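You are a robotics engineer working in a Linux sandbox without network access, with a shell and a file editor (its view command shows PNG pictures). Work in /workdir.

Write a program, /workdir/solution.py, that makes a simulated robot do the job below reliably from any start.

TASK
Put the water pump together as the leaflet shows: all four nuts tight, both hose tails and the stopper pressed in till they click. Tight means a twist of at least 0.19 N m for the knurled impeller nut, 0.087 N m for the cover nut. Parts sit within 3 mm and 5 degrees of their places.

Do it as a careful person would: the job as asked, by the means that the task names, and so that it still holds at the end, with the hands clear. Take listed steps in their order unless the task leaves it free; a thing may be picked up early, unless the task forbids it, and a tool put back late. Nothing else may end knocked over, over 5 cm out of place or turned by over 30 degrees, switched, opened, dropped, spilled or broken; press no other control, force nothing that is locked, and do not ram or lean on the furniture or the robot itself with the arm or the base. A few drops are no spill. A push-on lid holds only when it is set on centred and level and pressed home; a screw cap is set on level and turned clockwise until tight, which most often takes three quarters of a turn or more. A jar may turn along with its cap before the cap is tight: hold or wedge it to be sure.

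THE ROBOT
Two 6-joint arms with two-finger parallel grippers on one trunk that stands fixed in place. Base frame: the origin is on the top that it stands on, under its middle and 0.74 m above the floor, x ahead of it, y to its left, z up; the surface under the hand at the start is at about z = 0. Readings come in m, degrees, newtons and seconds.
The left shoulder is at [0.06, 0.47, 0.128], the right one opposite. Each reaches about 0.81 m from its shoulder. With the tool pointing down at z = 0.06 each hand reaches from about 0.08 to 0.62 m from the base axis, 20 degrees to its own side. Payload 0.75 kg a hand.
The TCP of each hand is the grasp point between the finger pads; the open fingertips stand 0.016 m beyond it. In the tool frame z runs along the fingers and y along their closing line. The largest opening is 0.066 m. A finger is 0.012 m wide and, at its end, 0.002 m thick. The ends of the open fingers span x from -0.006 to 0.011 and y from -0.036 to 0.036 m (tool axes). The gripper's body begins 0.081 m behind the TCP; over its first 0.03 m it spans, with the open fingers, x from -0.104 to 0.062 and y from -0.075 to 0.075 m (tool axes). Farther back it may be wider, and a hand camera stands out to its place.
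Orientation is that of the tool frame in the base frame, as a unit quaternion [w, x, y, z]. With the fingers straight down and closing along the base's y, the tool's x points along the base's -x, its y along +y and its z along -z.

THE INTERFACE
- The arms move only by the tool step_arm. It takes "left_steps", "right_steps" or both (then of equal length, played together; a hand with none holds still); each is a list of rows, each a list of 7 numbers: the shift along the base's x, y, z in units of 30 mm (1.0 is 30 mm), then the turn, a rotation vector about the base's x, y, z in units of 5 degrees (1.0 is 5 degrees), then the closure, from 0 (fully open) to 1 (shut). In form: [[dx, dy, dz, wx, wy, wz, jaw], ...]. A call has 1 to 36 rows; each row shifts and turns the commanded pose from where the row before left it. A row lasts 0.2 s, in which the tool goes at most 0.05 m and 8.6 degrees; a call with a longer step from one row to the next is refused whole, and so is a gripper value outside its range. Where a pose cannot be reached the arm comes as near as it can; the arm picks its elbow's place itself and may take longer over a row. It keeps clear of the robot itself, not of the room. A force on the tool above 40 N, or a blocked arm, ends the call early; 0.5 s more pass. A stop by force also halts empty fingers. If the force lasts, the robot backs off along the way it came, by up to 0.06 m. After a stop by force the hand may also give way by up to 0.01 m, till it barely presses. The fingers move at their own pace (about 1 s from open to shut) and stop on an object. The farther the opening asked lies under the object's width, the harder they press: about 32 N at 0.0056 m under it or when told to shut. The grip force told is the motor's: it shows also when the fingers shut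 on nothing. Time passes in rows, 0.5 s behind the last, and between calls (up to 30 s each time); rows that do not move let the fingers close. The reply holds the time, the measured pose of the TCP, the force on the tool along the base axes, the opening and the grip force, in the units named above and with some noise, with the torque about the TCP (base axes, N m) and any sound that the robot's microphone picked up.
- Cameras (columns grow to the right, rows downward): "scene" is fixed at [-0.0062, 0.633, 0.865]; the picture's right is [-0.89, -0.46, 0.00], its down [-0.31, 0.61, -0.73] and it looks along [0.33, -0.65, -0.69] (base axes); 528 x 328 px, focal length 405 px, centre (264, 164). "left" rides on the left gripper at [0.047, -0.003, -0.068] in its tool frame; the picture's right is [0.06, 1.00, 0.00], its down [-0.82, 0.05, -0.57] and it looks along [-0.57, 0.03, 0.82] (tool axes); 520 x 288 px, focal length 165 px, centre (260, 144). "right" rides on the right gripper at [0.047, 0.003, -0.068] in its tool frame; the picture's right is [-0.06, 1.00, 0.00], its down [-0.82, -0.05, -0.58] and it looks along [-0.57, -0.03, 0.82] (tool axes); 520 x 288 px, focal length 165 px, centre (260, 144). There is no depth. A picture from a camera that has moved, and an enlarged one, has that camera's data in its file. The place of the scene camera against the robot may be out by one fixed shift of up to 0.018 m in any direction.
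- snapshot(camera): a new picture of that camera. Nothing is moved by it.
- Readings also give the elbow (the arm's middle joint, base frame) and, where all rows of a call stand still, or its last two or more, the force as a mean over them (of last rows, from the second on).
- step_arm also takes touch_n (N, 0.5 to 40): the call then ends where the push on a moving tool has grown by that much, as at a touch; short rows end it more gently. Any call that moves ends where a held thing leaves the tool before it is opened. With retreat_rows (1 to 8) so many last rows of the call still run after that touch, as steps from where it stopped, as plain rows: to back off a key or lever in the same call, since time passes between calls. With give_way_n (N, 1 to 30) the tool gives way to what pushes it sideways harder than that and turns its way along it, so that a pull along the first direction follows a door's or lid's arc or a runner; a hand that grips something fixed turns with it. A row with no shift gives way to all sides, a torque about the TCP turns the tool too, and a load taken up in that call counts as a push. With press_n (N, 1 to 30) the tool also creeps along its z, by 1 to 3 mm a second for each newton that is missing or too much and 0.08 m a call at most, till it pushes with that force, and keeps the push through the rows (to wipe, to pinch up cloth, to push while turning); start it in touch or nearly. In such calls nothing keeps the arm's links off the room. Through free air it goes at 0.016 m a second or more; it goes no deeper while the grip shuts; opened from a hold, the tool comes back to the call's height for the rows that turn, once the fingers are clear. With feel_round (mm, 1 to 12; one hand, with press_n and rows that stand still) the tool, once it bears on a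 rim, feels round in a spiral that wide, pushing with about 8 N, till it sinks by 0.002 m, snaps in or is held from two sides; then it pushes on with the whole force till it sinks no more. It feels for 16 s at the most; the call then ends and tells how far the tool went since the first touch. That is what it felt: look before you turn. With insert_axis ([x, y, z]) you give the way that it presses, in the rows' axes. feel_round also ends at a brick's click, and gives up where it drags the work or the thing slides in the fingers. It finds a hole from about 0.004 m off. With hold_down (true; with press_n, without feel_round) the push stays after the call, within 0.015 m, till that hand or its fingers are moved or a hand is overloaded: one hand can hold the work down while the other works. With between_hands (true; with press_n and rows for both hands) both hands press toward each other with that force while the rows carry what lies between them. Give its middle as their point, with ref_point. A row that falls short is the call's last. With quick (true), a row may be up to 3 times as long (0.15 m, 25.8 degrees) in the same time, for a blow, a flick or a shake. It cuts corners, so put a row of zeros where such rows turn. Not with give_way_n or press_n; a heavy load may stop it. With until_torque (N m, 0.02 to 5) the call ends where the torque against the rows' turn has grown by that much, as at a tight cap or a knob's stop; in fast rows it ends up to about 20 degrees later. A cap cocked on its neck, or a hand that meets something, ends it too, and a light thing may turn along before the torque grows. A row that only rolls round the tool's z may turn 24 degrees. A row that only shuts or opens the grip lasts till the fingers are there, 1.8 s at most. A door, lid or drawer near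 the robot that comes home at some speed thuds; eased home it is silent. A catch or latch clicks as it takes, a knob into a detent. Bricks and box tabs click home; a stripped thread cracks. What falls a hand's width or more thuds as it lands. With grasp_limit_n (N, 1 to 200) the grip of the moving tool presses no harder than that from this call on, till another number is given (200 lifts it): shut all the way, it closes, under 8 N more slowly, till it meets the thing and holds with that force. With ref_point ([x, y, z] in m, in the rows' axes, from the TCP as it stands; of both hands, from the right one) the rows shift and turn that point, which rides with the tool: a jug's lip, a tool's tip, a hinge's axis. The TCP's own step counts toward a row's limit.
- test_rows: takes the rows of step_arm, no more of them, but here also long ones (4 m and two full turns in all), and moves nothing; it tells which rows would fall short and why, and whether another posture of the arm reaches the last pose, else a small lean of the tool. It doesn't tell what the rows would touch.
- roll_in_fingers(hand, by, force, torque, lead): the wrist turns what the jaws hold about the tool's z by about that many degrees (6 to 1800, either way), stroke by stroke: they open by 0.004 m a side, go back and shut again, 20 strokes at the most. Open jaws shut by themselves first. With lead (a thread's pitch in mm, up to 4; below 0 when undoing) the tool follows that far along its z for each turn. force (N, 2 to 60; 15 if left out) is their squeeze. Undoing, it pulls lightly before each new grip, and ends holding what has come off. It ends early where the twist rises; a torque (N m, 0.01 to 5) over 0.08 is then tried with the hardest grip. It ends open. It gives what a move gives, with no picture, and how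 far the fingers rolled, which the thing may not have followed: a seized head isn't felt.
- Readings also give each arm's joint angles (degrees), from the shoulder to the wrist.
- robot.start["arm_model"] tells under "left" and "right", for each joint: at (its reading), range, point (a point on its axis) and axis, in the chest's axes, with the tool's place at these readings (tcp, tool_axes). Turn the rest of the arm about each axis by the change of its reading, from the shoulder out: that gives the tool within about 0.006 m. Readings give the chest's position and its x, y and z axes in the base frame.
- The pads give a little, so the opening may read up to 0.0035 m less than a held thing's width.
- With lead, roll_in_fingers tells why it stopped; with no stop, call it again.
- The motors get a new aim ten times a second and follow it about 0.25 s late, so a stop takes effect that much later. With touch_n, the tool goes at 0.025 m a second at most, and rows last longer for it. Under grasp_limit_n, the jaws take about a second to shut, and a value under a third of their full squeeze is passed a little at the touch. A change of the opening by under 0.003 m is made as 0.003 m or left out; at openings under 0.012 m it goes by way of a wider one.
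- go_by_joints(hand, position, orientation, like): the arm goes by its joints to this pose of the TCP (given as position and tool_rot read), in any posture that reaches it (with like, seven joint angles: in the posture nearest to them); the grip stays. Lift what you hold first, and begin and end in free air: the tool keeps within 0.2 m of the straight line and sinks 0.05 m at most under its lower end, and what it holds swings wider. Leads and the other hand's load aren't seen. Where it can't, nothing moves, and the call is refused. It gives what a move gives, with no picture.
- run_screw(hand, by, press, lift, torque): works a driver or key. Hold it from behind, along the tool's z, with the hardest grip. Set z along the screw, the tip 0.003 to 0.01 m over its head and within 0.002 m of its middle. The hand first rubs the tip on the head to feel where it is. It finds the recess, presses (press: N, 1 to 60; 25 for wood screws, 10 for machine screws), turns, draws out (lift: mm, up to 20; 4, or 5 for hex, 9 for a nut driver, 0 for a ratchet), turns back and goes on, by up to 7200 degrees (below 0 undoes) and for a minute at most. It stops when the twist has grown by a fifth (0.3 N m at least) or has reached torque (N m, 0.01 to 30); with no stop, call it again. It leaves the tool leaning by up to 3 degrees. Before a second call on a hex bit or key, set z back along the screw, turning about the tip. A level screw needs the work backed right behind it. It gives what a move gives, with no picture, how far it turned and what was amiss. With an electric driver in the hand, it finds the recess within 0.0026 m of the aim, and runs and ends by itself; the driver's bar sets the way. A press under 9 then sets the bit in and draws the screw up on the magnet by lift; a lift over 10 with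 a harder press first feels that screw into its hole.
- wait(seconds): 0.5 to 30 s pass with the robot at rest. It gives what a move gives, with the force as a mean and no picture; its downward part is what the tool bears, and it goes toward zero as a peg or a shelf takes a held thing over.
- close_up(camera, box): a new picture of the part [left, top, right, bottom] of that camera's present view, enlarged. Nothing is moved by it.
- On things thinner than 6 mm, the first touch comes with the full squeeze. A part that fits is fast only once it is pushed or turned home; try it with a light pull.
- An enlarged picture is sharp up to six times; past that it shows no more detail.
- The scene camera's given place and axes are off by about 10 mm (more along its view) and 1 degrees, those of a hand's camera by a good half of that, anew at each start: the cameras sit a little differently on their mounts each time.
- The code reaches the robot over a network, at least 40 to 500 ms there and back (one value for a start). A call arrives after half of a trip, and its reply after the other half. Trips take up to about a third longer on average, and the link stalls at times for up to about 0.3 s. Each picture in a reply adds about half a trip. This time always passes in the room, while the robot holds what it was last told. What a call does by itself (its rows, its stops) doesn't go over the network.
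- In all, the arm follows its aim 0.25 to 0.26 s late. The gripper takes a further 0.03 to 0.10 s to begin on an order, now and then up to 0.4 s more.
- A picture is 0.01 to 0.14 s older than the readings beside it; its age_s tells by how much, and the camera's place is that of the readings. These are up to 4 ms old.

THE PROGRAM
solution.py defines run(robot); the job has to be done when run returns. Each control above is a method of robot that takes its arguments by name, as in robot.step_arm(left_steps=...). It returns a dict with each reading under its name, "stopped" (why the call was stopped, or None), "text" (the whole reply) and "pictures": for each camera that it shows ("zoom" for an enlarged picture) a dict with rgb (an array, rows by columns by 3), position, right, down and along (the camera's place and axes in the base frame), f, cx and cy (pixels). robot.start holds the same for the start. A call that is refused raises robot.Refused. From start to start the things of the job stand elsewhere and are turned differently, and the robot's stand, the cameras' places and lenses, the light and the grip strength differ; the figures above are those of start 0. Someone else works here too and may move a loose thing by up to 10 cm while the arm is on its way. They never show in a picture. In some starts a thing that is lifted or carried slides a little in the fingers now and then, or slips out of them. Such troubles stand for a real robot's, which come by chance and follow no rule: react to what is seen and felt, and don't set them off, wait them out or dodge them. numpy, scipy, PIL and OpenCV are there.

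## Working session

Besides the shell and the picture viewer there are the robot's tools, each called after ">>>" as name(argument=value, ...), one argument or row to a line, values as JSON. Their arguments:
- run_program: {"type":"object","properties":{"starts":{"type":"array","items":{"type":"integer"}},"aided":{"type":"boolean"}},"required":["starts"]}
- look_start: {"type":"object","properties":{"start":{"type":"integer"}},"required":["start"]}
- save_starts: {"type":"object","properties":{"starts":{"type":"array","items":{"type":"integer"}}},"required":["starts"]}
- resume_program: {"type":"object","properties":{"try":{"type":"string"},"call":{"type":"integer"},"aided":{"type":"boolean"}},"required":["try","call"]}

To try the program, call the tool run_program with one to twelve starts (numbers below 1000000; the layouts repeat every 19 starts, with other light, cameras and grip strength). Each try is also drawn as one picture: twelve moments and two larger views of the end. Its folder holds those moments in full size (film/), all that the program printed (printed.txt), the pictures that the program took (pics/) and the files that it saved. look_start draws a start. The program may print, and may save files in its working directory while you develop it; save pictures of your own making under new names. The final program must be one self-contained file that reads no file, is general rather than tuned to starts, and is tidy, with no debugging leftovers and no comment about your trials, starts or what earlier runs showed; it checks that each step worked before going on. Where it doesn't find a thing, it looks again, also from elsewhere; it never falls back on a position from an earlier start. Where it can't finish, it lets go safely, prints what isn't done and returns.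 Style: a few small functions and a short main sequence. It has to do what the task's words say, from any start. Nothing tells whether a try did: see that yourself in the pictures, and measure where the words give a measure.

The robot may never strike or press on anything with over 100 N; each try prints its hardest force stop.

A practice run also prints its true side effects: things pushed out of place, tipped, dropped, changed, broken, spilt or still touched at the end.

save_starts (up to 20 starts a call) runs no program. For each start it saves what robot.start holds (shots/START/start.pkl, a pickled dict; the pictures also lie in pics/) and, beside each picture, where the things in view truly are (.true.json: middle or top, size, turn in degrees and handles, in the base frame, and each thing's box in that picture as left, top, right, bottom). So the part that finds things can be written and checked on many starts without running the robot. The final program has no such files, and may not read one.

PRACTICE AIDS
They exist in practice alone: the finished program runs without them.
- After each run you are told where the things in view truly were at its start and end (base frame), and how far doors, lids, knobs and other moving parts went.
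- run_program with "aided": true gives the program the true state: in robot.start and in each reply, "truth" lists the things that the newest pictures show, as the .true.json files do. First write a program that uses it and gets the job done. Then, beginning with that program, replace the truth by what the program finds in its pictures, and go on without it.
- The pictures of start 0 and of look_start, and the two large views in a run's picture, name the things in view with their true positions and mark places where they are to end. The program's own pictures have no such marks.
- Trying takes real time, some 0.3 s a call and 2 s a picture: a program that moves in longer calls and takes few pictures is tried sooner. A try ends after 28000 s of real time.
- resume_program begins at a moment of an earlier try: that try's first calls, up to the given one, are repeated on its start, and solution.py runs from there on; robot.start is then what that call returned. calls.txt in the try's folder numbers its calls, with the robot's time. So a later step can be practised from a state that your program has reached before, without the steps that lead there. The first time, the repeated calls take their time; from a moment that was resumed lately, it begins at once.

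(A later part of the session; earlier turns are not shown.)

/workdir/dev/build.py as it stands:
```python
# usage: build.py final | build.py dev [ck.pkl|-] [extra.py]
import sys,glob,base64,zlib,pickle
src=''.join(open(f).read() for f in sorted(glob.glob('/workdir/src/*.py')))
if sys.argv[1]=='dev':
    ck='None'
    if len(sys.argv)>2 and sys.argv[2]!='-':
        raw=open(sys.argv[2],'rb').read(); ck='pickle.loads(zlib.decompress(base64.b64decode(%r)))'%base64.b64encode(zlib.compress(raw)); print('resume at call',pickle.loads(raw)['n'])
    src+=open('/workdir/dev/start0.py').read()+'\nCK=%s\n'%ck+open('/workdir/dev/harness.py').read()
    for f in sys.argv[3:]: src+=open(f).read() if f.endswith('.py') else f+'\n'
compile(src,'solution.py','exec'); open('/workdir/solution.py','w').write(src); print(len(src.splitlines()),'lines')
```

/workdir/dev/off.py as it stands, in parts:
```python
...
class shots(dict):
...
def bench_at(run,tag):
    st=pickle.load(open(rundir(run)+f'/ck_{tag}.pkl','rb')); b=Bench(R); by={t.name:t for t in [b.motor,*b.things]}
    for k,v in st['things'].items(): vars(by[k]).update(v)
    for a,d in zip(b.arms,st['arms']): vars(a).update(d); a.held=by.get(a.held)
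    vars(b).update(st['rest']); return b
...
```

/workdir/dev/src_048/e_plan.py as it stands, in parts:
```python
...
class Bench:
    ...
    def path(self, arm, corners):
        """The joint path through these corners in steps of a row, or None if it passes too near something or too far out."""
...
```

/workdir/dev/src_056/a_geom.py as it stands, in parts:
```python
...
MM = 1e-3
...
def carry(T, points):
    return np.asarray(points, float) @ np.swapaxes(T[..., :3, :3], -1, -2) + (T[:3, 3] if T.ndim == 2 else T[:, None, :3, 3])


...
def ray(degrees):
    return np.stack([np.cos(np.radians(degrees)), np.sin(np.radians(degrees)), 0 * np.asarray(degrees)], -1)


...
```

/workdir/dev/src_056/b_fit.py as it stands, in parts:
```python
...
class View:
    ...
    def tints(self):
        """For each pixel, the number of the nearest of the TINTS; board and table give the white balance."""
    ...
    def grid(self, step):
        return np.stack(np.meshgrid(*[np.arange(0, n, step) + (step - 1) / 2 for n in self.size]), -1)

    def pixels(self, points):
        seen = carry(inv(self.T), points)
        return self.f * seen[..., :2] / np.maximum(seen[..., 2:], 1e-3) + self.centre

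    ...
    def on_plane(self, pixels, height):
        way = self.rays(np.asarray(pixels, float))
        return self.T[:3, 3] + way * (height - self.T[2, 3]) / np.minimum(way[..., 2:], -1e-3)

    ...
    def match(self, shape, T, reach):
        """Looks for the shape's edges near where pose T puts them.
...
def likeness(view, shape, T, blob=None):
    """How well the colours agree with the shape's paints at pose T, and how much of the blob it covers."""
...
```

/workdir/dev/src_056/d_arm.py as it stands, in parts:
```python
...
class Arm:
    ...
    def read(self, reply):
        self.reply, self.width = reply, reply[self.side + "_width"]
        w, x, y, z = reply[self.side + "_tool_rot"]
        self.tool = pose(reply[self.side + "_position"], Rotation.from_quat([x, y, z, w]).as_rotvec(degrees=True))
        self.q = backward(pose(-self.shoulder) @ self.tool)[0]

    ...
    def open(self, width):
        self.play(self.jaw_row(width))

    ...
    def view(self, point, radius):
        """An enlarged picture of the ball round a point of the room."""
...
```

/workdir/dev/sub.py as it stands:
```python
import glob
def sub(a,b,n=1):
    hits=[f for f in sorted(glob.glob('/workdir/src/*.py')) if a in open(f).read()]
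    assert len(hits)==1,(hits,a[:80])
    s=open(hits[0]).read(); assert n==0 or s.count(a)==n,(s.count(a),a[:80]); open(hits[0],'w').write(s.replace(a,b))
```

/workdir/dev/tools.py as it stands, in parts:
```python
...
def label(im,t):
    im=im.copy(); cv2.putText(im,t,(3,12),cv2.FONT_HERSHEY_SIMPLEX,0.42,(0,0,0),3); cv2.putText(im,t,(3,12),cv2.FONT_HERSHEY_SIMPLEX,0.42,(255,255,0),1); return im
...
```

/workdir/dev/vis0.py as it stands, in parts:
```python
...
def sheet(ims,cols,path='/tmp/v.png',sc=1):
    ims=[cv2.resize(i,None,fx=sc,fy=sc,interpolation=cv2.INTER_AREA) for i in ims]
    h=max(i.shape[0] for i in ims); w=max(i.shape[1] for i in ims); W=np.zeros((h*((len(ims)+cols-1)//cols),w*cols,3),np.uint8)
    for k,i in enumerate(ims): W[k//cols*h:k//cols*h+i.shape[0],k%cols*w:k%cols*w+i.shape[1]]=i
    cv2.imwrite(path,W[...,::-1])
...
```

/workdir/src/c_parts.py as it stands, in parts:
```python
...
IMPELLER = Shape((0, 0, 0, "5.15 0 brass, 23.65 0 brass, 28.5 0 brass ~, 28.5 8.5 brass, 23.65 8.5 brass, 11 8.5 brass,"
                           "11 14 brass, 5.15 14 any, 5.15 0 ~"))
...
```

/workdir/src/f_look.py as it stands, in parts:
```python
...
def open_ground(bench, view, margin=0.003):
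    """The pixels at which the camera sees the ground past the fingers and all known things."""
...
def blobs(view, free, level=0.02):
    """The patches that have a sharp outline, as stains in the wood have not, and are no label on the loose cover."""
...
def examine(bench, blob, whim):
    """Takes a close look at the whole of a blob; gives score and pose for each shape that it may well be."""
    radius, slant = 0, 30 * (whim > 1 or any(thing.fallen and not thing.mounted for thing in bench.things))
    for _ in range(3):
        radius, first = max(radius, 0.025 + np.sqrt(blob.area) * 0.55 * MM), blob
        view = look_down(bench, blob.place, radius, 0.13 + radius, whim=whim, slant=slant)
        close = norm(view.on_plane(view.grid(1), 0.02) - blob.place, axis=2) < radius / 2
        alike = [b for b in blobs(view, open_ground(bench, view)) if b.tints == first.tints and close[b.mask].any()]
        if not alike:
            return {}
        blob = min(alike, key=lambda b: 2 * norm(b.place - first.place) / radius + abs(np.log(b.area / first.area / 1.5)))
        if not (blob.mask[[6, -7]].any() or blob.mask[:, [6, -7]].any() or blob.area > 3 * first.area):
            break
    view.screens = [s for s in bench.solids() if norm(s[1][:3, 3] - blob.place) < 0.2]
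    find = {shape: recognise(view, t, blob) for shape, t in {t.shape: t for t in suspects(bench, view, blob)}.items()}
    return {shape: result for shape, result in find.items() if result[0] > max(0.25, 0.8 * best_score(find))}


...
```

```bash
cd /workdir && cat dev/pics.py | cut -c1-200; python3 dev/pics.py 516 4 0.5 140-210; cat dev/repfind.py | cut -c1-220; cat src/b_fit.py | sed -n 1,120p
```

```text
# usage: pics.py run cols scale n1 n2 ... (a-b ranges); suffix r = raw
import sys
exec(open('/workdir/dev/off.py').read())
S=shots(sys.argv[1]); ims=[]
for a in sys.argv[4:]:
    raw=a.endswith('r'); a=a.rstrip('r'); lo,hi=map(int,a.split('-')) if '-' in a else (int(a),int(a))
    for n in S:
        if lo<=n<=hi:
            v=S[n]; F=sorted(v.rec['fits'].items(),key=lambda f:-f[1][1])[:1]
            ims.append(label(draw(v,[] if raw else [(globals()[k],T) for k,(T,s) in F]),f"{n} {v.rec['side'][0]} {v.rec['tag']}"))
sheet(ims,int(sys.argv[2]),sc=float(sys.argv[3])); print(len(ims))
34
__name__='x'; exec(open('dev/evalfind.py').read())
import collections
O=pickle.load(open('/tmp/O.pkl','rb')); K={t.name:t for t in Bench(R).things}; back={v:k for k,v in TN.items()}
by=collections.defaultdict(list); bad=[]
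for o in O:
    n=back[o['of']['name']]
    if not o['res'] or n not in o['res']: print('none',o['r'],o['vi'],n); bad.append((o,None)); continue
    s,T=o['res'][n]; other=max([(x[0],k) for k,x in o['res'].items() if k!=n],default=(0,''))
    e=(carry(T,K[n].shape.middle)-o['of']['centre'])*1e3; tilt=angle(T[:3,2],UP); dt=tilt-o['of']['tilt']
    if K[n].two_ended: dt=min(tilt,180-tilt)-o['of']['tilt']
    by[n].append([s,other[0],e[2],abs(dt),o['dt']])
    if s<other[0]*1.2 or norm(e[:2])>11 or abs(e[2])>4 or abs(dt)>10 or s<.42: print(o['r'],o['vi'],n,round(s,2),'vs',round(other[0],2),other[1],e.round(0),round(dt)); bad.append((o,n))
print('score other ez dtilt time')
for n,L in by.items(): print(f'{n:12s}',len(L),np.median(L,0).round(2).tolist(),'min',np.min(L,0).round(2)[0])
ims=[]
for o,n in bad[:15]:
    v=survey_data(o['r'])[1][o['vi']]; ims.append(label(draw(v,[(K[n].shape,o['res'][n][1])] if n else [])[:,110:410],f"{o['r'][-2:]} {o['vi']} {n}"))
if ims: sheet(ims,5,sc=0.9)

# ---------------------------------------------------------------- shapes and their fit to pictures

# A tint is (greenness, warmth). A paint tells how well each tint agrees with it; bare metal mirrors the ground.
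TINTS = {"board": (0.17, 0.04), "wood": (0.05, 0.27), "grey": (0, 0.04), "blue": (0, -0.28), "red": (-0.28, 0.5),
         "orange": (0.05, 0.62), "brass": (0.25, 0.52), "yellow": (0.48, 0.68)}
BOARD, WOOD, GREY, BLUE, RED = range(5)
PAINTS = {"metal": (0.6, 0.6, 1, 0.2, 0, 0, 0, 0), "black": (0.2, 0.4, 1, 0.1, 0, 0, 0, 0), "white": (0, 0, 1, 0, 0, 0, 0, 0),
          "blue": (0, 0, 0.3, 1, 0, 0, 0, 0), "red": (0, 0, 0, 0, 1, 0.3, 0, 0), "orange": (0, 0.2, 0, 0, 0.5, 1, 0.6, 0.2),
          "brass": (0.1, 0.4, 0.1, 0, 0, 0.7, 1, 0.8), "yellow": (0, 0, 0, 0, 0, 0.1, 0.7, 1),
          "pale": (0.6, 0.6, 1, 0.2, 0, 0, 0, 0), "any": (0.8,) * 8}
LIGHTNESS = {"black": (0, 0.9), "pale": (0.87, 9), "white": (1, 9)}     # against the picture as a whole
WIDE = (24, 16, 10, 6, 4, 3)     # how far (pixels) the rounds of a fit seek an edge


class Shape:
    """A solid made of turned bodies. A body is (x, y, sides, profile); sides is 0 for a round one.

    A profile runs from below outward, up and inward. Each corner reads "radius height paint" (mm; the paint is
    that of the next face), with a "~" behind it where no clear edge shows."""

    def __init__(self, *bodies, lines=()):
        faces, self.paint, self.blocks, edges = [], [], [], [self.line(*line) for line in lines]
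        for x, y, sides, text in bodies:
            profile = [entry.split() for entry in text.split(",")]
            corner = np.array([entry[:2] for entry in profile], float)
            out = np.diff(corner, axis=0)[:, ::-1] * [1, -1]
            out /= norm(out, axis=1, keepdims=True)
            for i, (r, z) in enumerate(corner):
                if i < len(out):
                    faces.append([x, y, r, z, *corner[i + 1], sides])
                    self.paint.append(profile[i][2])
                    if corner[i + 1, 1] > z + 1:
                        widest = max(r, corner[i + 1, 0]) * (1.1 if sides else 1)
                        self.blocks.append(np.array([x, y, corner[:, 0].min() or -99, widest, z, corner[i + 1, 1]]) * MM)
                if r > 0 and profile[i][-1] != "~":
                    edges.append(self.rim(np.array([x, y, z]), r, sides, out[max(i - 1, 0)], out[min(i, len(out) - 1)]))
                if sides and i < len(out) and out[i, 0] > 0.99:
                    half = 180 / sides
                    for a in np.arange(half, 360, 2 * half):
                        foot = [x, y, z] + ray(a) * r / np.cos(np.radians(half))
                        edges.append(self.line(foot, foot + (corner[i + 1, 1] - z) * UP, ray(a - half), ray(a + half)))
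        self.faces = np.array(faces, float).reshape(-1, 7) * MM
        self.fixed, sides = np.concatenate(edges, 1), max([body[2] for body in bodies], default=0)
        self.rolls = np.arange(0, 360 / sides, 15) if sides else [0]
        self.middle = (self.fixed[0].min(0) + self.fixed[0].max(0)) / 2
        self.radius = norm(self.fixed[0] - self.middle, axis=1).max()

    @staticmethod
    def line(a, b, left=(1, 0, 0), right=(-1, 0, 0)):
        """Samples of a straight edge: place, direction and the normals of the two faces that meet there."""
        a, b = np.array(a, float), np.array(b, float)
        places = np.linspace(a, b, int(norm(b - a) / 1.2) + 3)[1:-1] * MM
        return np.array(np.broadcast_arrays(places, (b - a) / norm(b - a), left, right))

    @staticmethod
    def rim(centre, r, sides, before, after):
        count = 24 * int(np.clip(r / 4, 1 + (r > 4), 5))
        around = (np.arange(count) + 0.5) * 360 / count
        facing = np.round(around / 360 * sides) * 360 / sides if sides else around
        places = centre + ray(around) * r / np.cos(np.radians(around - facing))[:, None]
        return np.array([places * MM, ray(facing + 90), *[ray(facing) * n[0] + UP * n[1] for n in (before, after)]])

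    def edges(self, eye):
        """Samples of the sharp edges, and of the outlines of round walls as seen from the eye."""
        f = self.faces
        x, y, r0, z0, r1, z1 = f[(f[:, 5] - f[:, 3] > 2.5 * MM) & (f[:, 6] == 0), :6].T[:, :, None, None]
        slope, along = (r1 - r0) / (z1 - z0), np.linspace(0.1, 0.9, 7)
        half = np.arccos(np.clip((r0 + slope * (eye[2] - z0)) / np.hypot(eye[0] - x, eye[1] - y), -1, 1))
        around = np.arctan2(eye[1] - y, eye[0] - x) + half * np.array([[1], [-1]]) + 0 * along
        c, s, r = np.cos(around), np.sin(around), r0 + along * (r1 - r0)
        rows = [(x + r * c, y + r * s, z0 + along * (z1 - z0)), (slope * c, slope * s, 1), (c, s, -slope), (c, s, -slope)]
        outline = np.array([np.stack(np.broadcast_arrays(*row), -1).reshape(-1, 3) for row in rows])
        return np.concatenate([self.fixed, outline], 1)

    def distance(self, points):
        """A lower bound of each point's distance from the solid; negative inside."""
        x, y, bore, wide, low, high = np.array(self.blocks).T[:, :, None]
        r, z = np.hypot(points[:, 0] - x, points[:, 1] - y), points[:, 2]
        return np.maximum(np.maximum(r - wide, bore - r), np.maximum(low - z, z - high)).min(0)

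    def cast(self, origin, way):
        """For each ray, where (in units of its way) it first meets the solid, and on which face."""
        if not len(self.faces):
            return np.full(len(way), np.inf), np.zeros(len(way), int)
        x, y, r0, z0, r1, z1 = self.faces.T[:6, :, None]
        ox, oy, oz = np.broadcast_to(origin, way.shape).T
        ox, oy, (dx, dy, dz), flat = ox - x, oy - y, way.T, z0 == z1
        with np.errstate(all="ignore"):
            slope = np.where(flat, 0, (r1 - r0) / (z1 - z0))
            r = r0 + slope * (oz - z0)
            a, b = dx * dx + dy * dy - (slope * dz) ** 2, ox * dx + oy * dy - slope * dz * r
            root = np.sqrt(b * b - a * (ox * ox + oy * oy - r * r))
            t = (z0 - oz) / dz
            r = np.hypot(ox + t * dx, oy + t * dy)
            first = np.where(flat & (t > 0) & ((r - r0) * (r - r1) <= 0), t, np.inf)
            for t in ((-b - root) / a, (-b + root) / a):
                z = oz + t * dz
                first = np.where(~flat & (t > 0) & ((z - z0) * (z - z1) <= 0) & (t < first), t, first)
        return first.min(0), first.argmin(0)


class View:
    """A picture with the pose of its camera. Screens are (shape, pose) of things that may hide others."""

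    def __init__(self, picture, T, fingers=()):
        self.rgb, self.f, self.T = picture["rgb"], picture["f"], T
        self.centre = np.array([picture["cx"], picture["cy"]]) - 0.5
        self.size = np.array(self.rgb.shape[1::-1])
        self.tone = cv2.GaussianBlur(np.sqrt(self.rgb.astype(np.float32)) * 16, (0, 0), 0.8)
        self.fingers, self.screens = fingers, []

    @cached_property
    def tints(self):
        """For each pixel, the number of the nearest of the TINTS; board and table give the white balance."""
        r, g, b = np.log(cv2.GaussianBlur(self.rgb, (0, 0), 1).astype(np.float32) + 8).transpose(2, 0, 1)
        hue, known = np.dstack([g - (r + b) / 2, (r - b) / 2]), np.array(list(TINTS.values()), np.float32)
        tints = ((hue[::4, ::4, None] - known) ** 2).sum(3).argmin(2)
        ground = tints <= WOOD
        if ground.mean() > 0.1:
```

View /tmp/v.png

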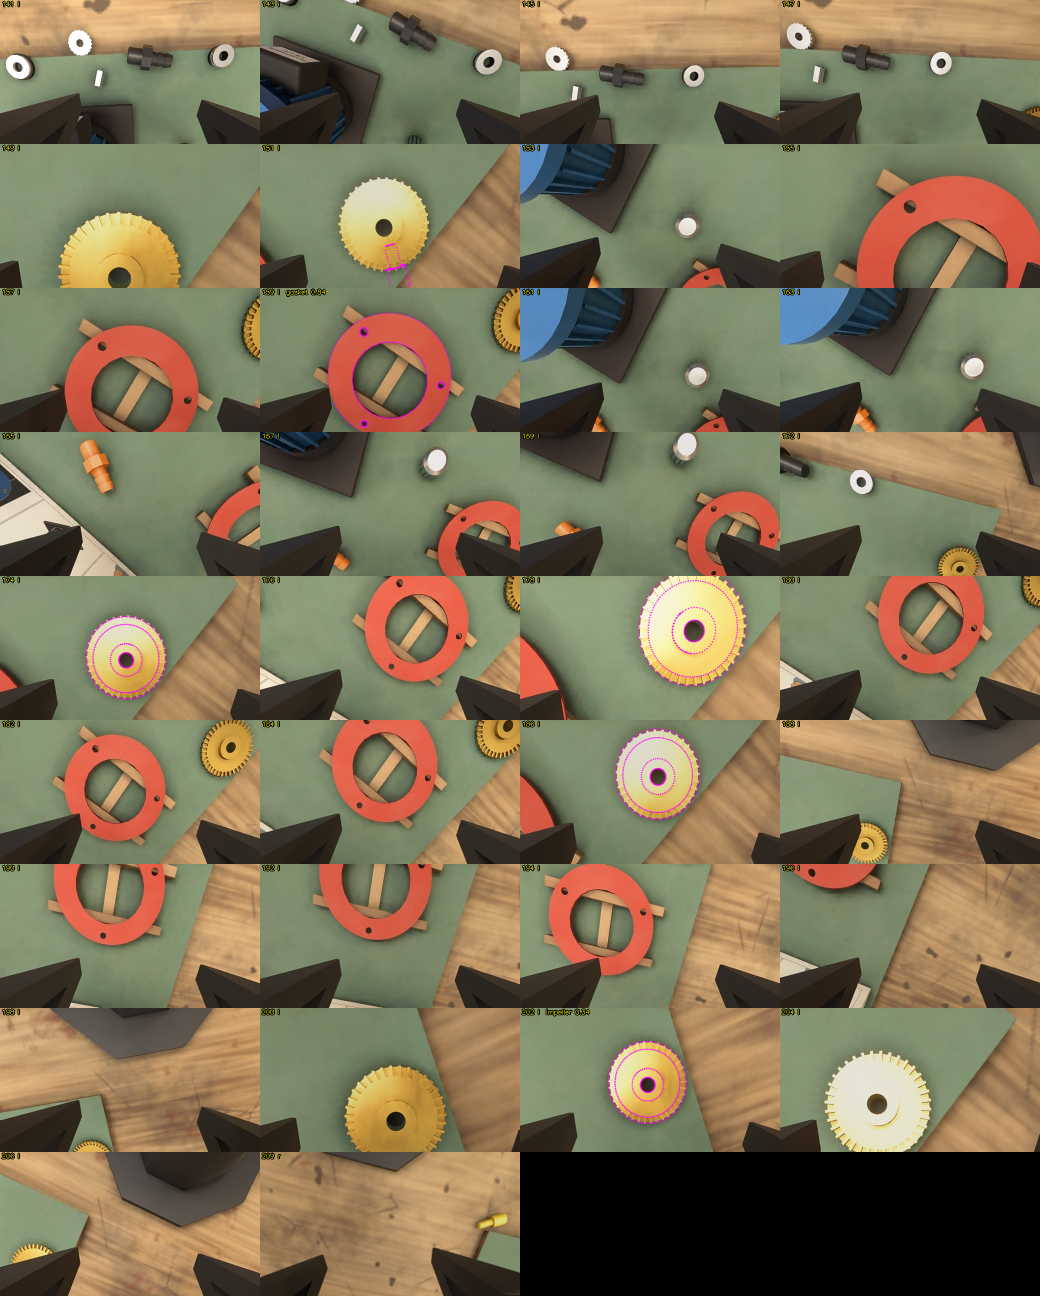

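```bash
cd /workdir && sed -n 120,264p src/b_fit.py; cat dev/off.py | cut -c1-200
```

```text
        if ground.mean() > 0.1:
            hue -= np.median((hue[::4, ::4] - known[tints])[ground], 0)
        return ((hue[:, :, None] - known) ** 2).sum(3).argmin(2)

    def grid(self, step):
        return np.stack(np.meshgrid(*[np.arange(0, n, step) + (step - 1) / 2 for n in self.size]), -1)

    def pixels(self, points):
        seen = carry(inv(self.T), points)
        return self.f * seen[..., :2] / np.maximum(seen[..., 2:], 1e-3) + self.centre

    def rays(self, pixels):
        return np.concatenate([(pixels - self.centre) / self.f, np.ones_like(pixels[..., :1])], -1) @ self.T[:3, :3].T

    def on_plane(self, pixels, height):
        way = self.rays(np.asarray(pixels, float))
        return self.T[:3, 3] + way * (height - self.T[2, 3]) / np.minimum(way[..., 2:], -1e-3)

    def shows(self, points):
        """Which points lie in the picture and behind neither a finger nor a screen."""
        px, eye = self.pixels(points), self.T[:3, 3]
        clear = np.all((px > 3) & (px < self.size - 4), 1)
        for planes in self.fingers:
            start, end = planes[:, :3] @ eye + planes[:, 3], points @ planes[:, :3].T + planes[:, 3]
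            t = start / (start - end + 1e-12)
            clear &= np.where(end < start, t, 0).max(1) >= np.where(end >= start, t, 1).min(1).clip(max=1)
        for shape, T in self.screens:
            local = carry(inv(T), points)
            clear &= shape.cast(local, carry(inv(T), eye) - local)[0] > 1
        return clear

    def outline(self, shape, T):
        """Samples of the shape's edges that show at pose T: their places, their pixels and the normals there."""
        eye = carry(inv(T), self.T[:3, 3])
        place, way, left, right = shape.edges(eye)
        sight = (eye - place) / norm(eye - place, axis=1, keepdims=True)
        keep = np.flatnonzero(np.maximum((left * sight).sum(1), (right * sight).sum(1)) > -0.01)
        lifted = (place + (left + right) * 0.15 * MM)[keep]
        keep = keep[(shape.cast(lifted, eye - lifted)[0] > 1) & self.shows(carry(T, lifted))]
        px = self.pixels(carry(T, place[keep]))
        along = self.pixels(carry(T, place[keep] + way[keep] * 1e-4)) - px
        return place[keep], px, along[:, ::-1] * [-1, 1] / (norm(along, axis=1, keepdims=True) + 1e-12)

    def match(self, shape, T, reach):
        """Looks for the shape's edges near where pose T puts them.

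        Gives the model points, the pixels found, the edges' normals in the picture and weights from 0 to 1."""
        place, px, across = self.outline(shape, T)
        if not len(place):
            return place, px, across, np.zeros(0)
        along, steps = across[:, ::-1] * [1, -1], np.arange(-reach - 2.0, reach + 3)
        line = px[:, None] + across[:, None] * steps[:, None]
        profile = sum(cv2.remap(self.tone, (line + side * along[:, None]).astype(np.float32), None, cv2.INTER_LINEAR,
                                borderMode=cv2.BORDER_REPLICATE) for side in (-1.5, 0, 1.5)) / 3
        slope = norm(profile[:, 2:] - profile[:, :-2], axis=2) / 2
        mid = slope[:, 1:-1]
        peak = (mid >= slope[:, :-2]) & (mid >= slope[:, 2:])
        j = (peak * (np.minimum(mid, 12) + 0.1 * mid) * np.exp(-(steps[2:-2] / reach) ** 2)).argmax(1)
        i = np.arange(len(j))
        a, b, c = slope[i, j], slope[i, j + 1], slope[i, j + 2]
        offset = steps[j + 2] + np.clip(0.5 * (a - c) / np.minimum(a - 2 * b + c, -1e-6), -0.5, 0.5)
        return place, px + across * offset[:, None], across, np.clip((b - 1.5) / 5, 0, 1) * peak[i, j]


def fit(views, shape, T, spread, reaches=(14, 9, 6, 4, 3), prior=None):
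    """Moves pose T till the shape's edges lie on those in the pictures; spread (mm, degrees) is its doubt.

    Gives the pose and the share of the visible edges that were found."""
    prior, stiff = T if prior is None else prior, np.diag(np.asarray(spread, float) ** -2)
    for reach in reaches:
        found = [view.match(shape, T, reach) for view in views]
        for _ in range(2):
            H, g, hits = stiff.copy(), stiff @ gap(T, prior), []
            for view, (place, px, across, weight) in zip(views, found):
                world = carry(T, place)
                seen = carry(inv(view.T), world)
                miss = ((px - view.f * seen[:, :2] / seen[:, 2:] - view.centre) * across).sum(1)
                pull = np.c_[across, -(across * seen[:, :2]).sum(1) / seen[:, 2]] * view.f / seen[:, 2:] @ view.T[:3, :3].T
                J = np.c_[pull * MM, np.radians(np.cross(world - T[:3, 3], pull))]
                w = weight / (1 + (3.5 * miss / reach) ** 2) ** 1.5 / (reach / 2) ** 2
                H, g = H + J.T @ (J * w[:, None]), g + J.T @ (w * miss)
                hits.append(weight * np.exp(-(miss / 1.2) ** 2))
            T = nudge(T, np.linalg.solve(H, g))
    hits = np.concatenate(hits)
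    return T, hits.sum() / max(len(hits), 20, len(shape.fixed[0]) / 15)


def best_fit(views, shape, T, spread, tries=8, **how):
    """The best of several fits that begin round pose T."""
    starts = [T] + [nudge(T, RNG.normal(size=6) * spread * 0.7) for _ in range(tries - 1)]
    return max((fit(views, shape, start, spread, prior=T, **how) for start in starts), key=itemgetter(1))


def polish(view, shape, best, spread, prior):
    """One picture tells depth and slant poorly, and a fit may come to rest at wrong ones. Tries those round it."""
    for _ in range(2):
        T, middle = best[0], carry(best[0], shape.middle)
        way = middle - view.T[:3, 3]
        way, hinge = (v / norm(v) for v in (way, np.cross(way, T[:3, 2])))
        starts = [pose(middle + d * MM * way, a * hinge) @ pose(-middle) @ T for d in (-3, 0, 3) for a in (-5, 0, 5)]
        best = max(best, *(fit([view], shape, start, spread, (6, 4, 3), prior) for start in starts), key=itemgetter(1))
    return best


def scan(view, shape, poses, reach):
    """Slides the shape's outline at each pose over the picture, by up to so many pixels.

    Gives the poses, each moved on its level to where it fits best, the best first."""
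    size = view.f * shape.radius / norm(carry(poses[0], shape.middle) - view.T[:3, 3])
    scale = min(1, 24 / size)
    small = cv2.resize(view.tone, None, fx=scale, fy=scale, interpolation=cv2.INTER_AREA)
    dx, dy = (cv2.Sobel(small, cv2.CV_32F, *order) / 8 for order in ((1, 0), (0, 1)))
    whole, reach, maps = np.sqrt((dx * dx + dy * dy).sum(2)) + 1e-6, int(reach * scale) + 1, []
    for c, s, _ in ray(np.arange(8) * 22.5):
        part = norm(float(c) * dx + float(s) * dy, axis=2)
        strength = cv2.dilate(np.clip((whole - 2) / 10, 0, 1) * (part / whole) ** 8, np.ones((2, 2)))
        maps.append(np.pad(cv2.GaussianBlur(strength, (0, 0), 0.7), reach))
    windows, results = sliding_window_view(np.array(maps), (2 * reach + 1,) * 2, (1, 2)), []
    for T in poses:
        _, px, across = view.outline(shape, T)
        step = len(px) // 150 + 1
        x, y = np.clip(np.round((px[::step] + 0.5) * scale), 0, np.array(small.shape[1::-1]) - 1).astype(int).T
        score = windows[np.round(bearing(across[::step].T) / 22.5).astype(int) % 8, y, x].sum(0) / max(len(x), 30)
        middle, shift = carry(T, shape.middle), (np.array(np.unravel_index(score.argmax(), score.shape))[::-1] - reach) / scale
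        results.append((score.max(), pose(view.on_plane(view.pixels(middle) + shift, middle[2]) - middle) @ T))
    return [T for _, T in sorted(results, key=lambda result: -result[0])]


def likeness(view, shape, T, blob=None):
    """How well the colours agree with the shape's paints at pose T, and how much of the blob it covers."""
    px = view.pixels(carry(T, shape.fixed[0]))
    low, high = np.clip([px.min(0), px.max(0)], 0, view.size - 1)
    grid = np.stack(np.meshgrid(*np.linspace(low, high, 40).T), -1).reshape(-1, 2)
    depth, face = shape.cast(carry(inv(T), view.T[:3, 3]), view.rays(grid) @ T[:3, :3])
    on = np.flatnonzero(depth < np.inf)
    on = on[view.shows(view.T[:3, 3] + view.rays(grid[on]) * depth[on, None])]
    if len(on) < 100:
        return 0, 0
    x, y = np.round(grid[on]).astype(int).T
    agreement = np.array([PAINTS[name] for name in shape.paint])[face[on], view.tints[y, x]]
    agreement[view.rgb[y, x, 1] > 245] = 0.9     # glare has no colour
    light = view.tone[y, x].mean(1) / np.median(view.tone[::8, ::8])
    least, most = np.array([LIGHTNESS.get(name, (0, 9)) for name in shape.paint])[face[on]].T
    agreement *= np.clip(1 + 4 * np.minimum(light - least, most - light), 0, 1)
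    return agreement.mean(), blob is None or min(1, blob[y, x].sum() * np.prod(high - low) / 39 ** 2 / blob.sum())
import glob
for f in sorted(glob.glob('/workdir/src/*.py')): exec(open(f).read())
exec(open('/workdir/dev/tools.py').read())
def rundir(run): return sorted(glob.glob(f'/workdir/runs/{run}') or glob.glob(f'/workdir/runs/*_start{run}'))[-1]
class shots(dict):
    def __init__(self,run):
        for f in sorted(glob.glob(rundir(run)+'/shots?.pkl')): self.update({s['n']:s for s in pickle.load(open(f,'rb'))})
    def __getitem__(self,n):
        s=dict(self.get(n)); s['rgb']=cv2.imdecode(s['jpg'],1)[...,::-1].copy(); v=View(s,s['T'],s['fingers']); v.rec=s; v.screens=[(globals()[k],T) for k,T in s.get('screens',[])]; return v
exec(open('/workdir/dev/start0.py').read()); np.set_printoptions(precision=2,suppress=True,linewidth=170)
class R: start=START0
def bench_at(run,tag):
    st=pickle.load(open(rundir(run)+f'/ck_{tag}.pkl','rb')); b=Bench(R); by={t.name:t for t in [b.motor,*b.things]}
    for k,v in st['things'].items(): vars(by[k]).update(v)
    for a,d in zip(b.arms,st['arms']): vars(a).update(d); a.held=by.get(a.held)
    vars(b).update(st['rest']); return b
def ck(run,tag): return pickle.load(open(f'/workdir/runs/{run}/ck_{tag}.pkl','rb'))
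def survey_data(run):
    d=pickle.load(open(f'/workdir/runs/{run}/survey.pkl','rb')); V=[]
    for o in d['views']:
        o['rgb']=cv2.imdecode(o['jpg'],1); v=View(o,o['T'],o['fingers']); v.kind=o['kind']; v.truth=o.get('truth'); v.of=o.get('of'); v.side=o['side']; v.run=run; V.append(v)
    return d,V
RUNS=[f'042_start{i}' for i in range(20,32) if i!=27]
```

```bash
cd /workdir && cat > /tmp/gl.py <<'E'
exec(open('/workdir/dev/off.py').read())
S=shots('516')
ims=[]
pal=np.array([[80,160,80],[170,120,60],[128,128,128],[0,0,255],[255,0,0],[255,128,0],[200,170,0],[255,255,0]],np.uint8)
for n in (174,178,186,202,204):
    v=S[n]
    if 'IMPELLER' in v.rec['fits']:
        T,s=v.rec['fits']['IMPELLER']
        px=v.pixels(carry(T,ray(np.arange(0,360,45))*.018+[0,0,.0085])).astype(int).clip(0,v.size-1)
        print(n,round(s,2),likeness(v,IMPELLER,T)[0].round(2),'median',np.median(v.tone),[ (tuple(v.rgb[y,x].tolist()),int(v.tints[y,x]),round(float(v.tone[y,x].mean()/np.median(v.tone)),2)) for x,y in px])
    else: print(n,v.rec['fits'].keys(), v.rgb.max((0,1)))
    ims+= [v.rgb,pal[v.tints]]
sheet(ims,4,sc=.5)
# stats of all impeller views in dev runs
import os
L=[]
for d in sorted(glob.glob('/workdir/runs/0[45]*_start*')):
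    if not os.path.exists(d+'/shots0.pkl') or os.path.basename(d)[:3]<'049': continue
    S=shots(os.path.basename(d))
    for n,r in S.items():
        if 'IMPELLER' in r['fits'] and r['fits']['IMPELLER'][1]>.5:
            T,s=r['fits']['IMPELLER']
            if T[2,3]<.03: v=S[n]; L.append((likeness(v,IMPELLER,T)[0],s,os.path.basename(d),n,int(v.rgb[...,1].max()),r['tag']))
L.sort(); print(len(L))
for l in L[:25]: print(l)
E
OMP_NUM_THREADS=1 python3 /tmp/gl.py
```

```text
174 0.44 0.53 median 180.13629 [((224, 186, 87), 6, 1.12), ((204, 158, 64), 6, 1.03), ((217, 169, 71), 6, 1.07), ((231, 206, 114), 1, 1.19), ((227, 224, 179), 0, 1.29), ((229, 226, 195), 2, 1.31), ((228, 226, 169), 0, 1.28), ((228, 212, 125), 1, 1.21)]
178 0.49 0.51 median 188.26007 [((249, 230, 135), 1, 1.2), ((248, 219, 115), 6, 1.17), ((248, 215, 110), 6, 1.16), ((246, 221, 121), 1, 1.18), ((248, 233, 140), 1, 1.21), ((246, 244, 183), 0, 1.27), ((247, 244, 213), 2, 1.3), ((249, 246, 205), 2, 1.3)]
186 0.48 0.32 median 176.67331 [((222, 211, 129), 1, 1.23), ((222, 189, 96), 6, 1.16), ((221, 205, 118), 1, 1.21), ((220, 213, 135), 1, 1.24), ((222, 220, 169), 0, 1.29), ((221, 219, 196), 2, 1.32), ((221, 218, 201), 2, 1.32), ((222, 219, 184), 2, 1.31)]
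202 0.51 0.68 median 179.03888 [((222, 173, 71), 6, 1.09), ((201, 152, 60), 6, 1.02), ((214, 164, 65), 6, 1.06), ((236, 208, 111), 6, 1.2), ((235, 231, 157), 0, 1.28), ((235, 233, 176), 0, 1.3), ((237, 221, 133), 1, 1.24), ((220, 171, 69), 6, 1.08)]
204 dict_keys([]) [255 245 226]
140
(np.float64(0.3178082191780822), np.float64(0.7357188461253757), '049_start120', 455, 255, 'impeller 0.00')
(np.float64(0.5412326388888888), np.float64(0.5376378451528121), '053_start268', 341, 255, '')
(np.float64(0.6783854166666666), np.float64(0.506833040050988), '057_start516', 202, 244, ' impeller 0.34')
(np.float64(0.74875), np.float64(0.7728257729337255), '049_start120', 411, 255, ' impeller 0.32')
(np.float64(0.759105180533752), np.float64(0.6965196947927136), '049_start103', 415, 253, 'impeller 0.70')
(np.float64(0.7623050259965338), np.float64(0.5013035464118341), '056_start409', 192, 255, ' impeller 0.38')
(np.float64(0.7679588607594937), np.float64(0.7150811095271086), '049_start103', 413, 255, 'impeller 0.72')
(np.float64(0.7818939393939395), np.float64(0.6216951312683465), '049_start120', 475, 255, 'impeller 0.62')
(np.float64(0.8044663133989403), np.float64(0.6489316665071416), '049_start120', 394, 255, 'impeller 0.65')
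(np.float64(0.8080731150038083), np.float64(0.6871427975167156), '049_start120', 472, 255, 'impeller 0.69')
(np.float64(0.8140944881889765), np.float64(0.7317661392413625), '049_start120', 362, 223, 'impeller 0.73')
(np.float64(0.820873786407767), np.float64(0.6649907039893929), '049_start120', 365, 252, 'impeller 0.66')
(np.float64(0.8276037256562236), np.float64(0.6652470366734362), '053_start268', 198, 255, ' impeller 0.35')
(np.float64(0.8311358220810168), np.float64(0.7146354900487177), '049_start120', 413, 255, ' impeller 0.49')
(np.float64(0.8354642313546424), np.float64(0.6476293366980866), '049_start120', 454, 255, 'impeller 0.00')
(np.float64(0.8360759493670887), np.float64(0.7029155137893138), '053_start236', 357, 230, 'impeller 0.70')
(np.float64(0.8418375094912682), np.float64(0.7234091841263648), '049_start120', 452, 255, 'impeller 0.72')
(np.float64(0.8564220183486239), np.float64(0.6143292610428533), '053_start251', 333, 176, 'impeller 0.61')
(np.float64(0.8645288994457642), np.float64(0.6299675703483639), '049_start111', 318, 218, 'impeller 0.63')
(np.float64(0.8645418326693227), np.float64(0.6443446599446315), '049_start111', 316, 204, 'impeller 0.64')
(np.float64(0.8671561051004636), np.float64(0.6289316098793326), '053_start251', 331, 159, 'impeller 0.63')
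(np.float64(0.8675134719014628), np.float64(0.6778486781076771), '049_start107', 299, 145, 'impeller 0.68')
(np.float64(0.869793322734499), np.float64(0.6544911701802554), '053_start244', 330, 182, 'impeller 0.65')
(np.float64(0.8719145569620255), np.float64(0.6219400800970092), '053_start244', 332, 191, 'impeller 0.62')
(np.float64(0.8739398612181959), np.float64(0.6589311015686485), '053_start247', 329, 223, 'impeller 0.66')
```

View /tmp/v.png

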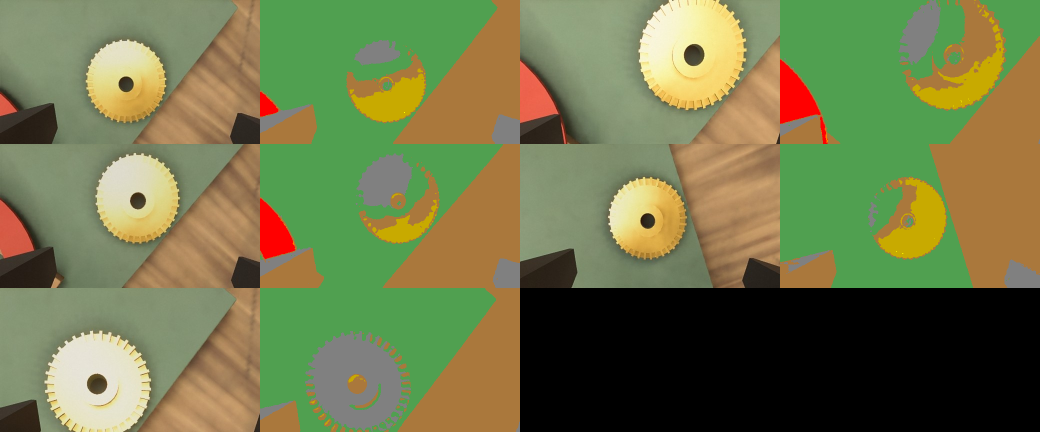

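```bash
cd /workdir && python3 - <<'E'
exec(open('/workdir/dev/sub.py').read())
sub("""        close = norm(view.on_plane(view.grid(1), 0.02) - blob.place, axis=2) < radius / 2
        alike = [b for b in blobs(view, open_ground(bench, view)) if b.tints == first.tints and close[b.mask].any()]
        if not alike:
            return {}
        blob = min(alike, key=lambda b: 2 * norm(b.place - first.place) / radius + abs(np.log(b.area / first.area / 1.5)))
""","""        away = norm(view.on_plane(view.grid(1), 0.02) - blob.place, axis=2).clip(radius / 5)
        alike = [b for b in blobs(view, open_ground(bench, view)) if b.tints == first.tints and away[b.mask].min() < 0.55 * radius]
        if not alike:
            return {}
        blob = min(alike, key=lambda b: (away[b.mask].min(), -b.area))
""")
sub("""    agreement[view.rgb[y, x, 1] > 245] = 0.9     # glare has no colour
    light = view.tone[y, x].mean(1) / np.median(view.tone[::8, ::8])
""","""    light, brass = view.tone[y, x].mean(1) / np.median(view.tone[::8, ::8]), np.array(shape.paint)[face[on]] == "brass"
    agreement[(view.rgb[y, x, 1] > 245) | brass & (light > 1.17)] = 0.9     # glare has no colour
""")
E
cat > /tmp/ex.py <<'E'
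exec(open('/workdir/dev/off.py').read())
import re,os
S=shots('516')
for n in (174,178,186,202):
    v=S[n]; T,s=v.rec['fits']['IMPELLER']; print(n,round(s,2),likeness(v,IMPELLER,T)[0].round(2))
# replay first look of each examine: old rule vs new rule
tot=0; ims=[]
for d in sorted(glob.glob('/workdir/runs/05[67]_start*')):
    run=os.path.basename(d); S=shots(run); b=bench_at(run,'cal')
    for line in open(d+'/trace.txt'):
        if '####' in line: break
        m=re.match(r'\s*(\d+)\s+examine \[\s*(\S+)\s+(\S+?)\s*\] (\d+) (\d)',line)
        if not m: continue
        n0=int(m[1]); place=np.array([float(m[2]),float(m[3]),20])*MM; area=float(m[4]); t=int(m[5])
        n=min([k for k in S if k>n0],default=None)
        if n is None or n>n0+4: continue
        v=S[n]; v.screens=[]; radius=.025+np.sqrt(area)*.55*MM
        raw=norm(v.on_plane(v.grid(1),.02)-place,axis=2); away=raw.clip(radius/5)
        B=[x for x in blobs(v,open_ground(b,v)) if x.tints[0]==t]
        old=next((x for x in B if raw[x.mask].min()<radius/2),None)
        new=min([x for x in B if away[x.mask].min()<.55*radius],key=lambda x:(away[x.mask].min(),-x.area),default=None)
        tot+=1
        if old is not new:
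            print(run,n,area,t,old and round(old.area),new and round(new.area))
            im=v.rgb.copy(); im[cv2.morphologyEx(new.mask.astype(np.uint8),cv2.MORPH_GRADIENT,np.ones((3,3)))>0]=(255,0,255); ims.append(label(im,f'{run} {n}'))
print(tot); sheet(ims[:20],4,sc=.45)
E
OMP_NUM_THREADS=1 python3 /tmp/ex.py
```

```text
174 0.44 0.91
178 0.49 0.89
186 0.48 0.88
202 0.51 0.92
056_start303 105 231.0 2 2387 132
056_start303 256 42.0 2 None 2194
057_start516 251 714.0 4 None 2701
057_start516 386 102.0 5 1124 258
352
```

View /tmp/v.png

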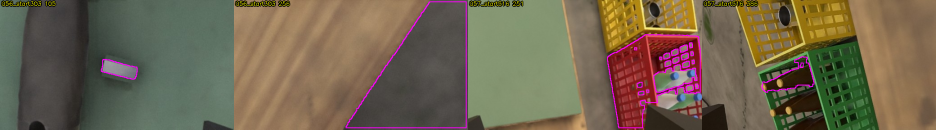

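```bash
cd /workdir && python3 dev/build.py dev - && OMP_NUM_THREADS=1 timeout 550 python3 dev/smoke.py 39 2>&1 | grep -ciE "traceback|error"; python3 dev/build.py final && cp solution.py dev/solution_058_final.py && cp -r src dev/src_058 && python3 -m pyflakes solution.py 2>&1 | head; grep -nE "print\(|open\(|pickle|truth" solution.py | grep -v "\.open(\|def open"; sed -n 1,40p solution.py
```

```text
1988 lines
0
1847 lines
python3.13: No module named pyflakes
1843:        print(f"Stopped, as {trouble}. Not done: {', '.join(thing.name for thing in to_do)}.")
"""Assembles the water pump as its leaflet shows, with two soft arms and their hand cameras."""
from collections import namedtuple
from contextlib import suppress
from functools import cached_property
from itertools import product
from operator import itemgetter

import cv2
import numpy as np
from numpy.lib.stride_tricks import sliding_window_view
from numpy.linalg import inv, norm
from scipy.optimize import least_squares, linear_sum_assignment
from scipy.spatial.distance import cdist
from scipy.spatial.transform import Rotation

MM = 1e-3
UP = np.array([0.0, 0.0, 1.0])
RNG = np.random.default_rng(0)


class Failed(Exception):
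    """A step did not work, and may be tried again."""


class HeldUp(Failed):
    """A force ended a move."""


class GiveUp(Exception):
    """It is of no use, or not safe, to go on."""


# ---------------------------------------------------------------- poses

def pose(at=(0, 0, 0), turn=(0, 0, 0)):
    """4 x 4 pose(s) from a place and a rotation vector in degrees."""
    at, turn = np.broadcast_arrays(np.asarray(at, float), np.asarray(turn, float))
    T = np.zeros(at.shape[:-1] + (4, 4))
    T[..., :3, :3] = Rotation.from_rotvec(turn.reshape(-1, 3), degrees=True).as_matrix().reshape(at.shape + (3,))
    T[..., :3, 3], T[..., 3, 3] = at, 1
```

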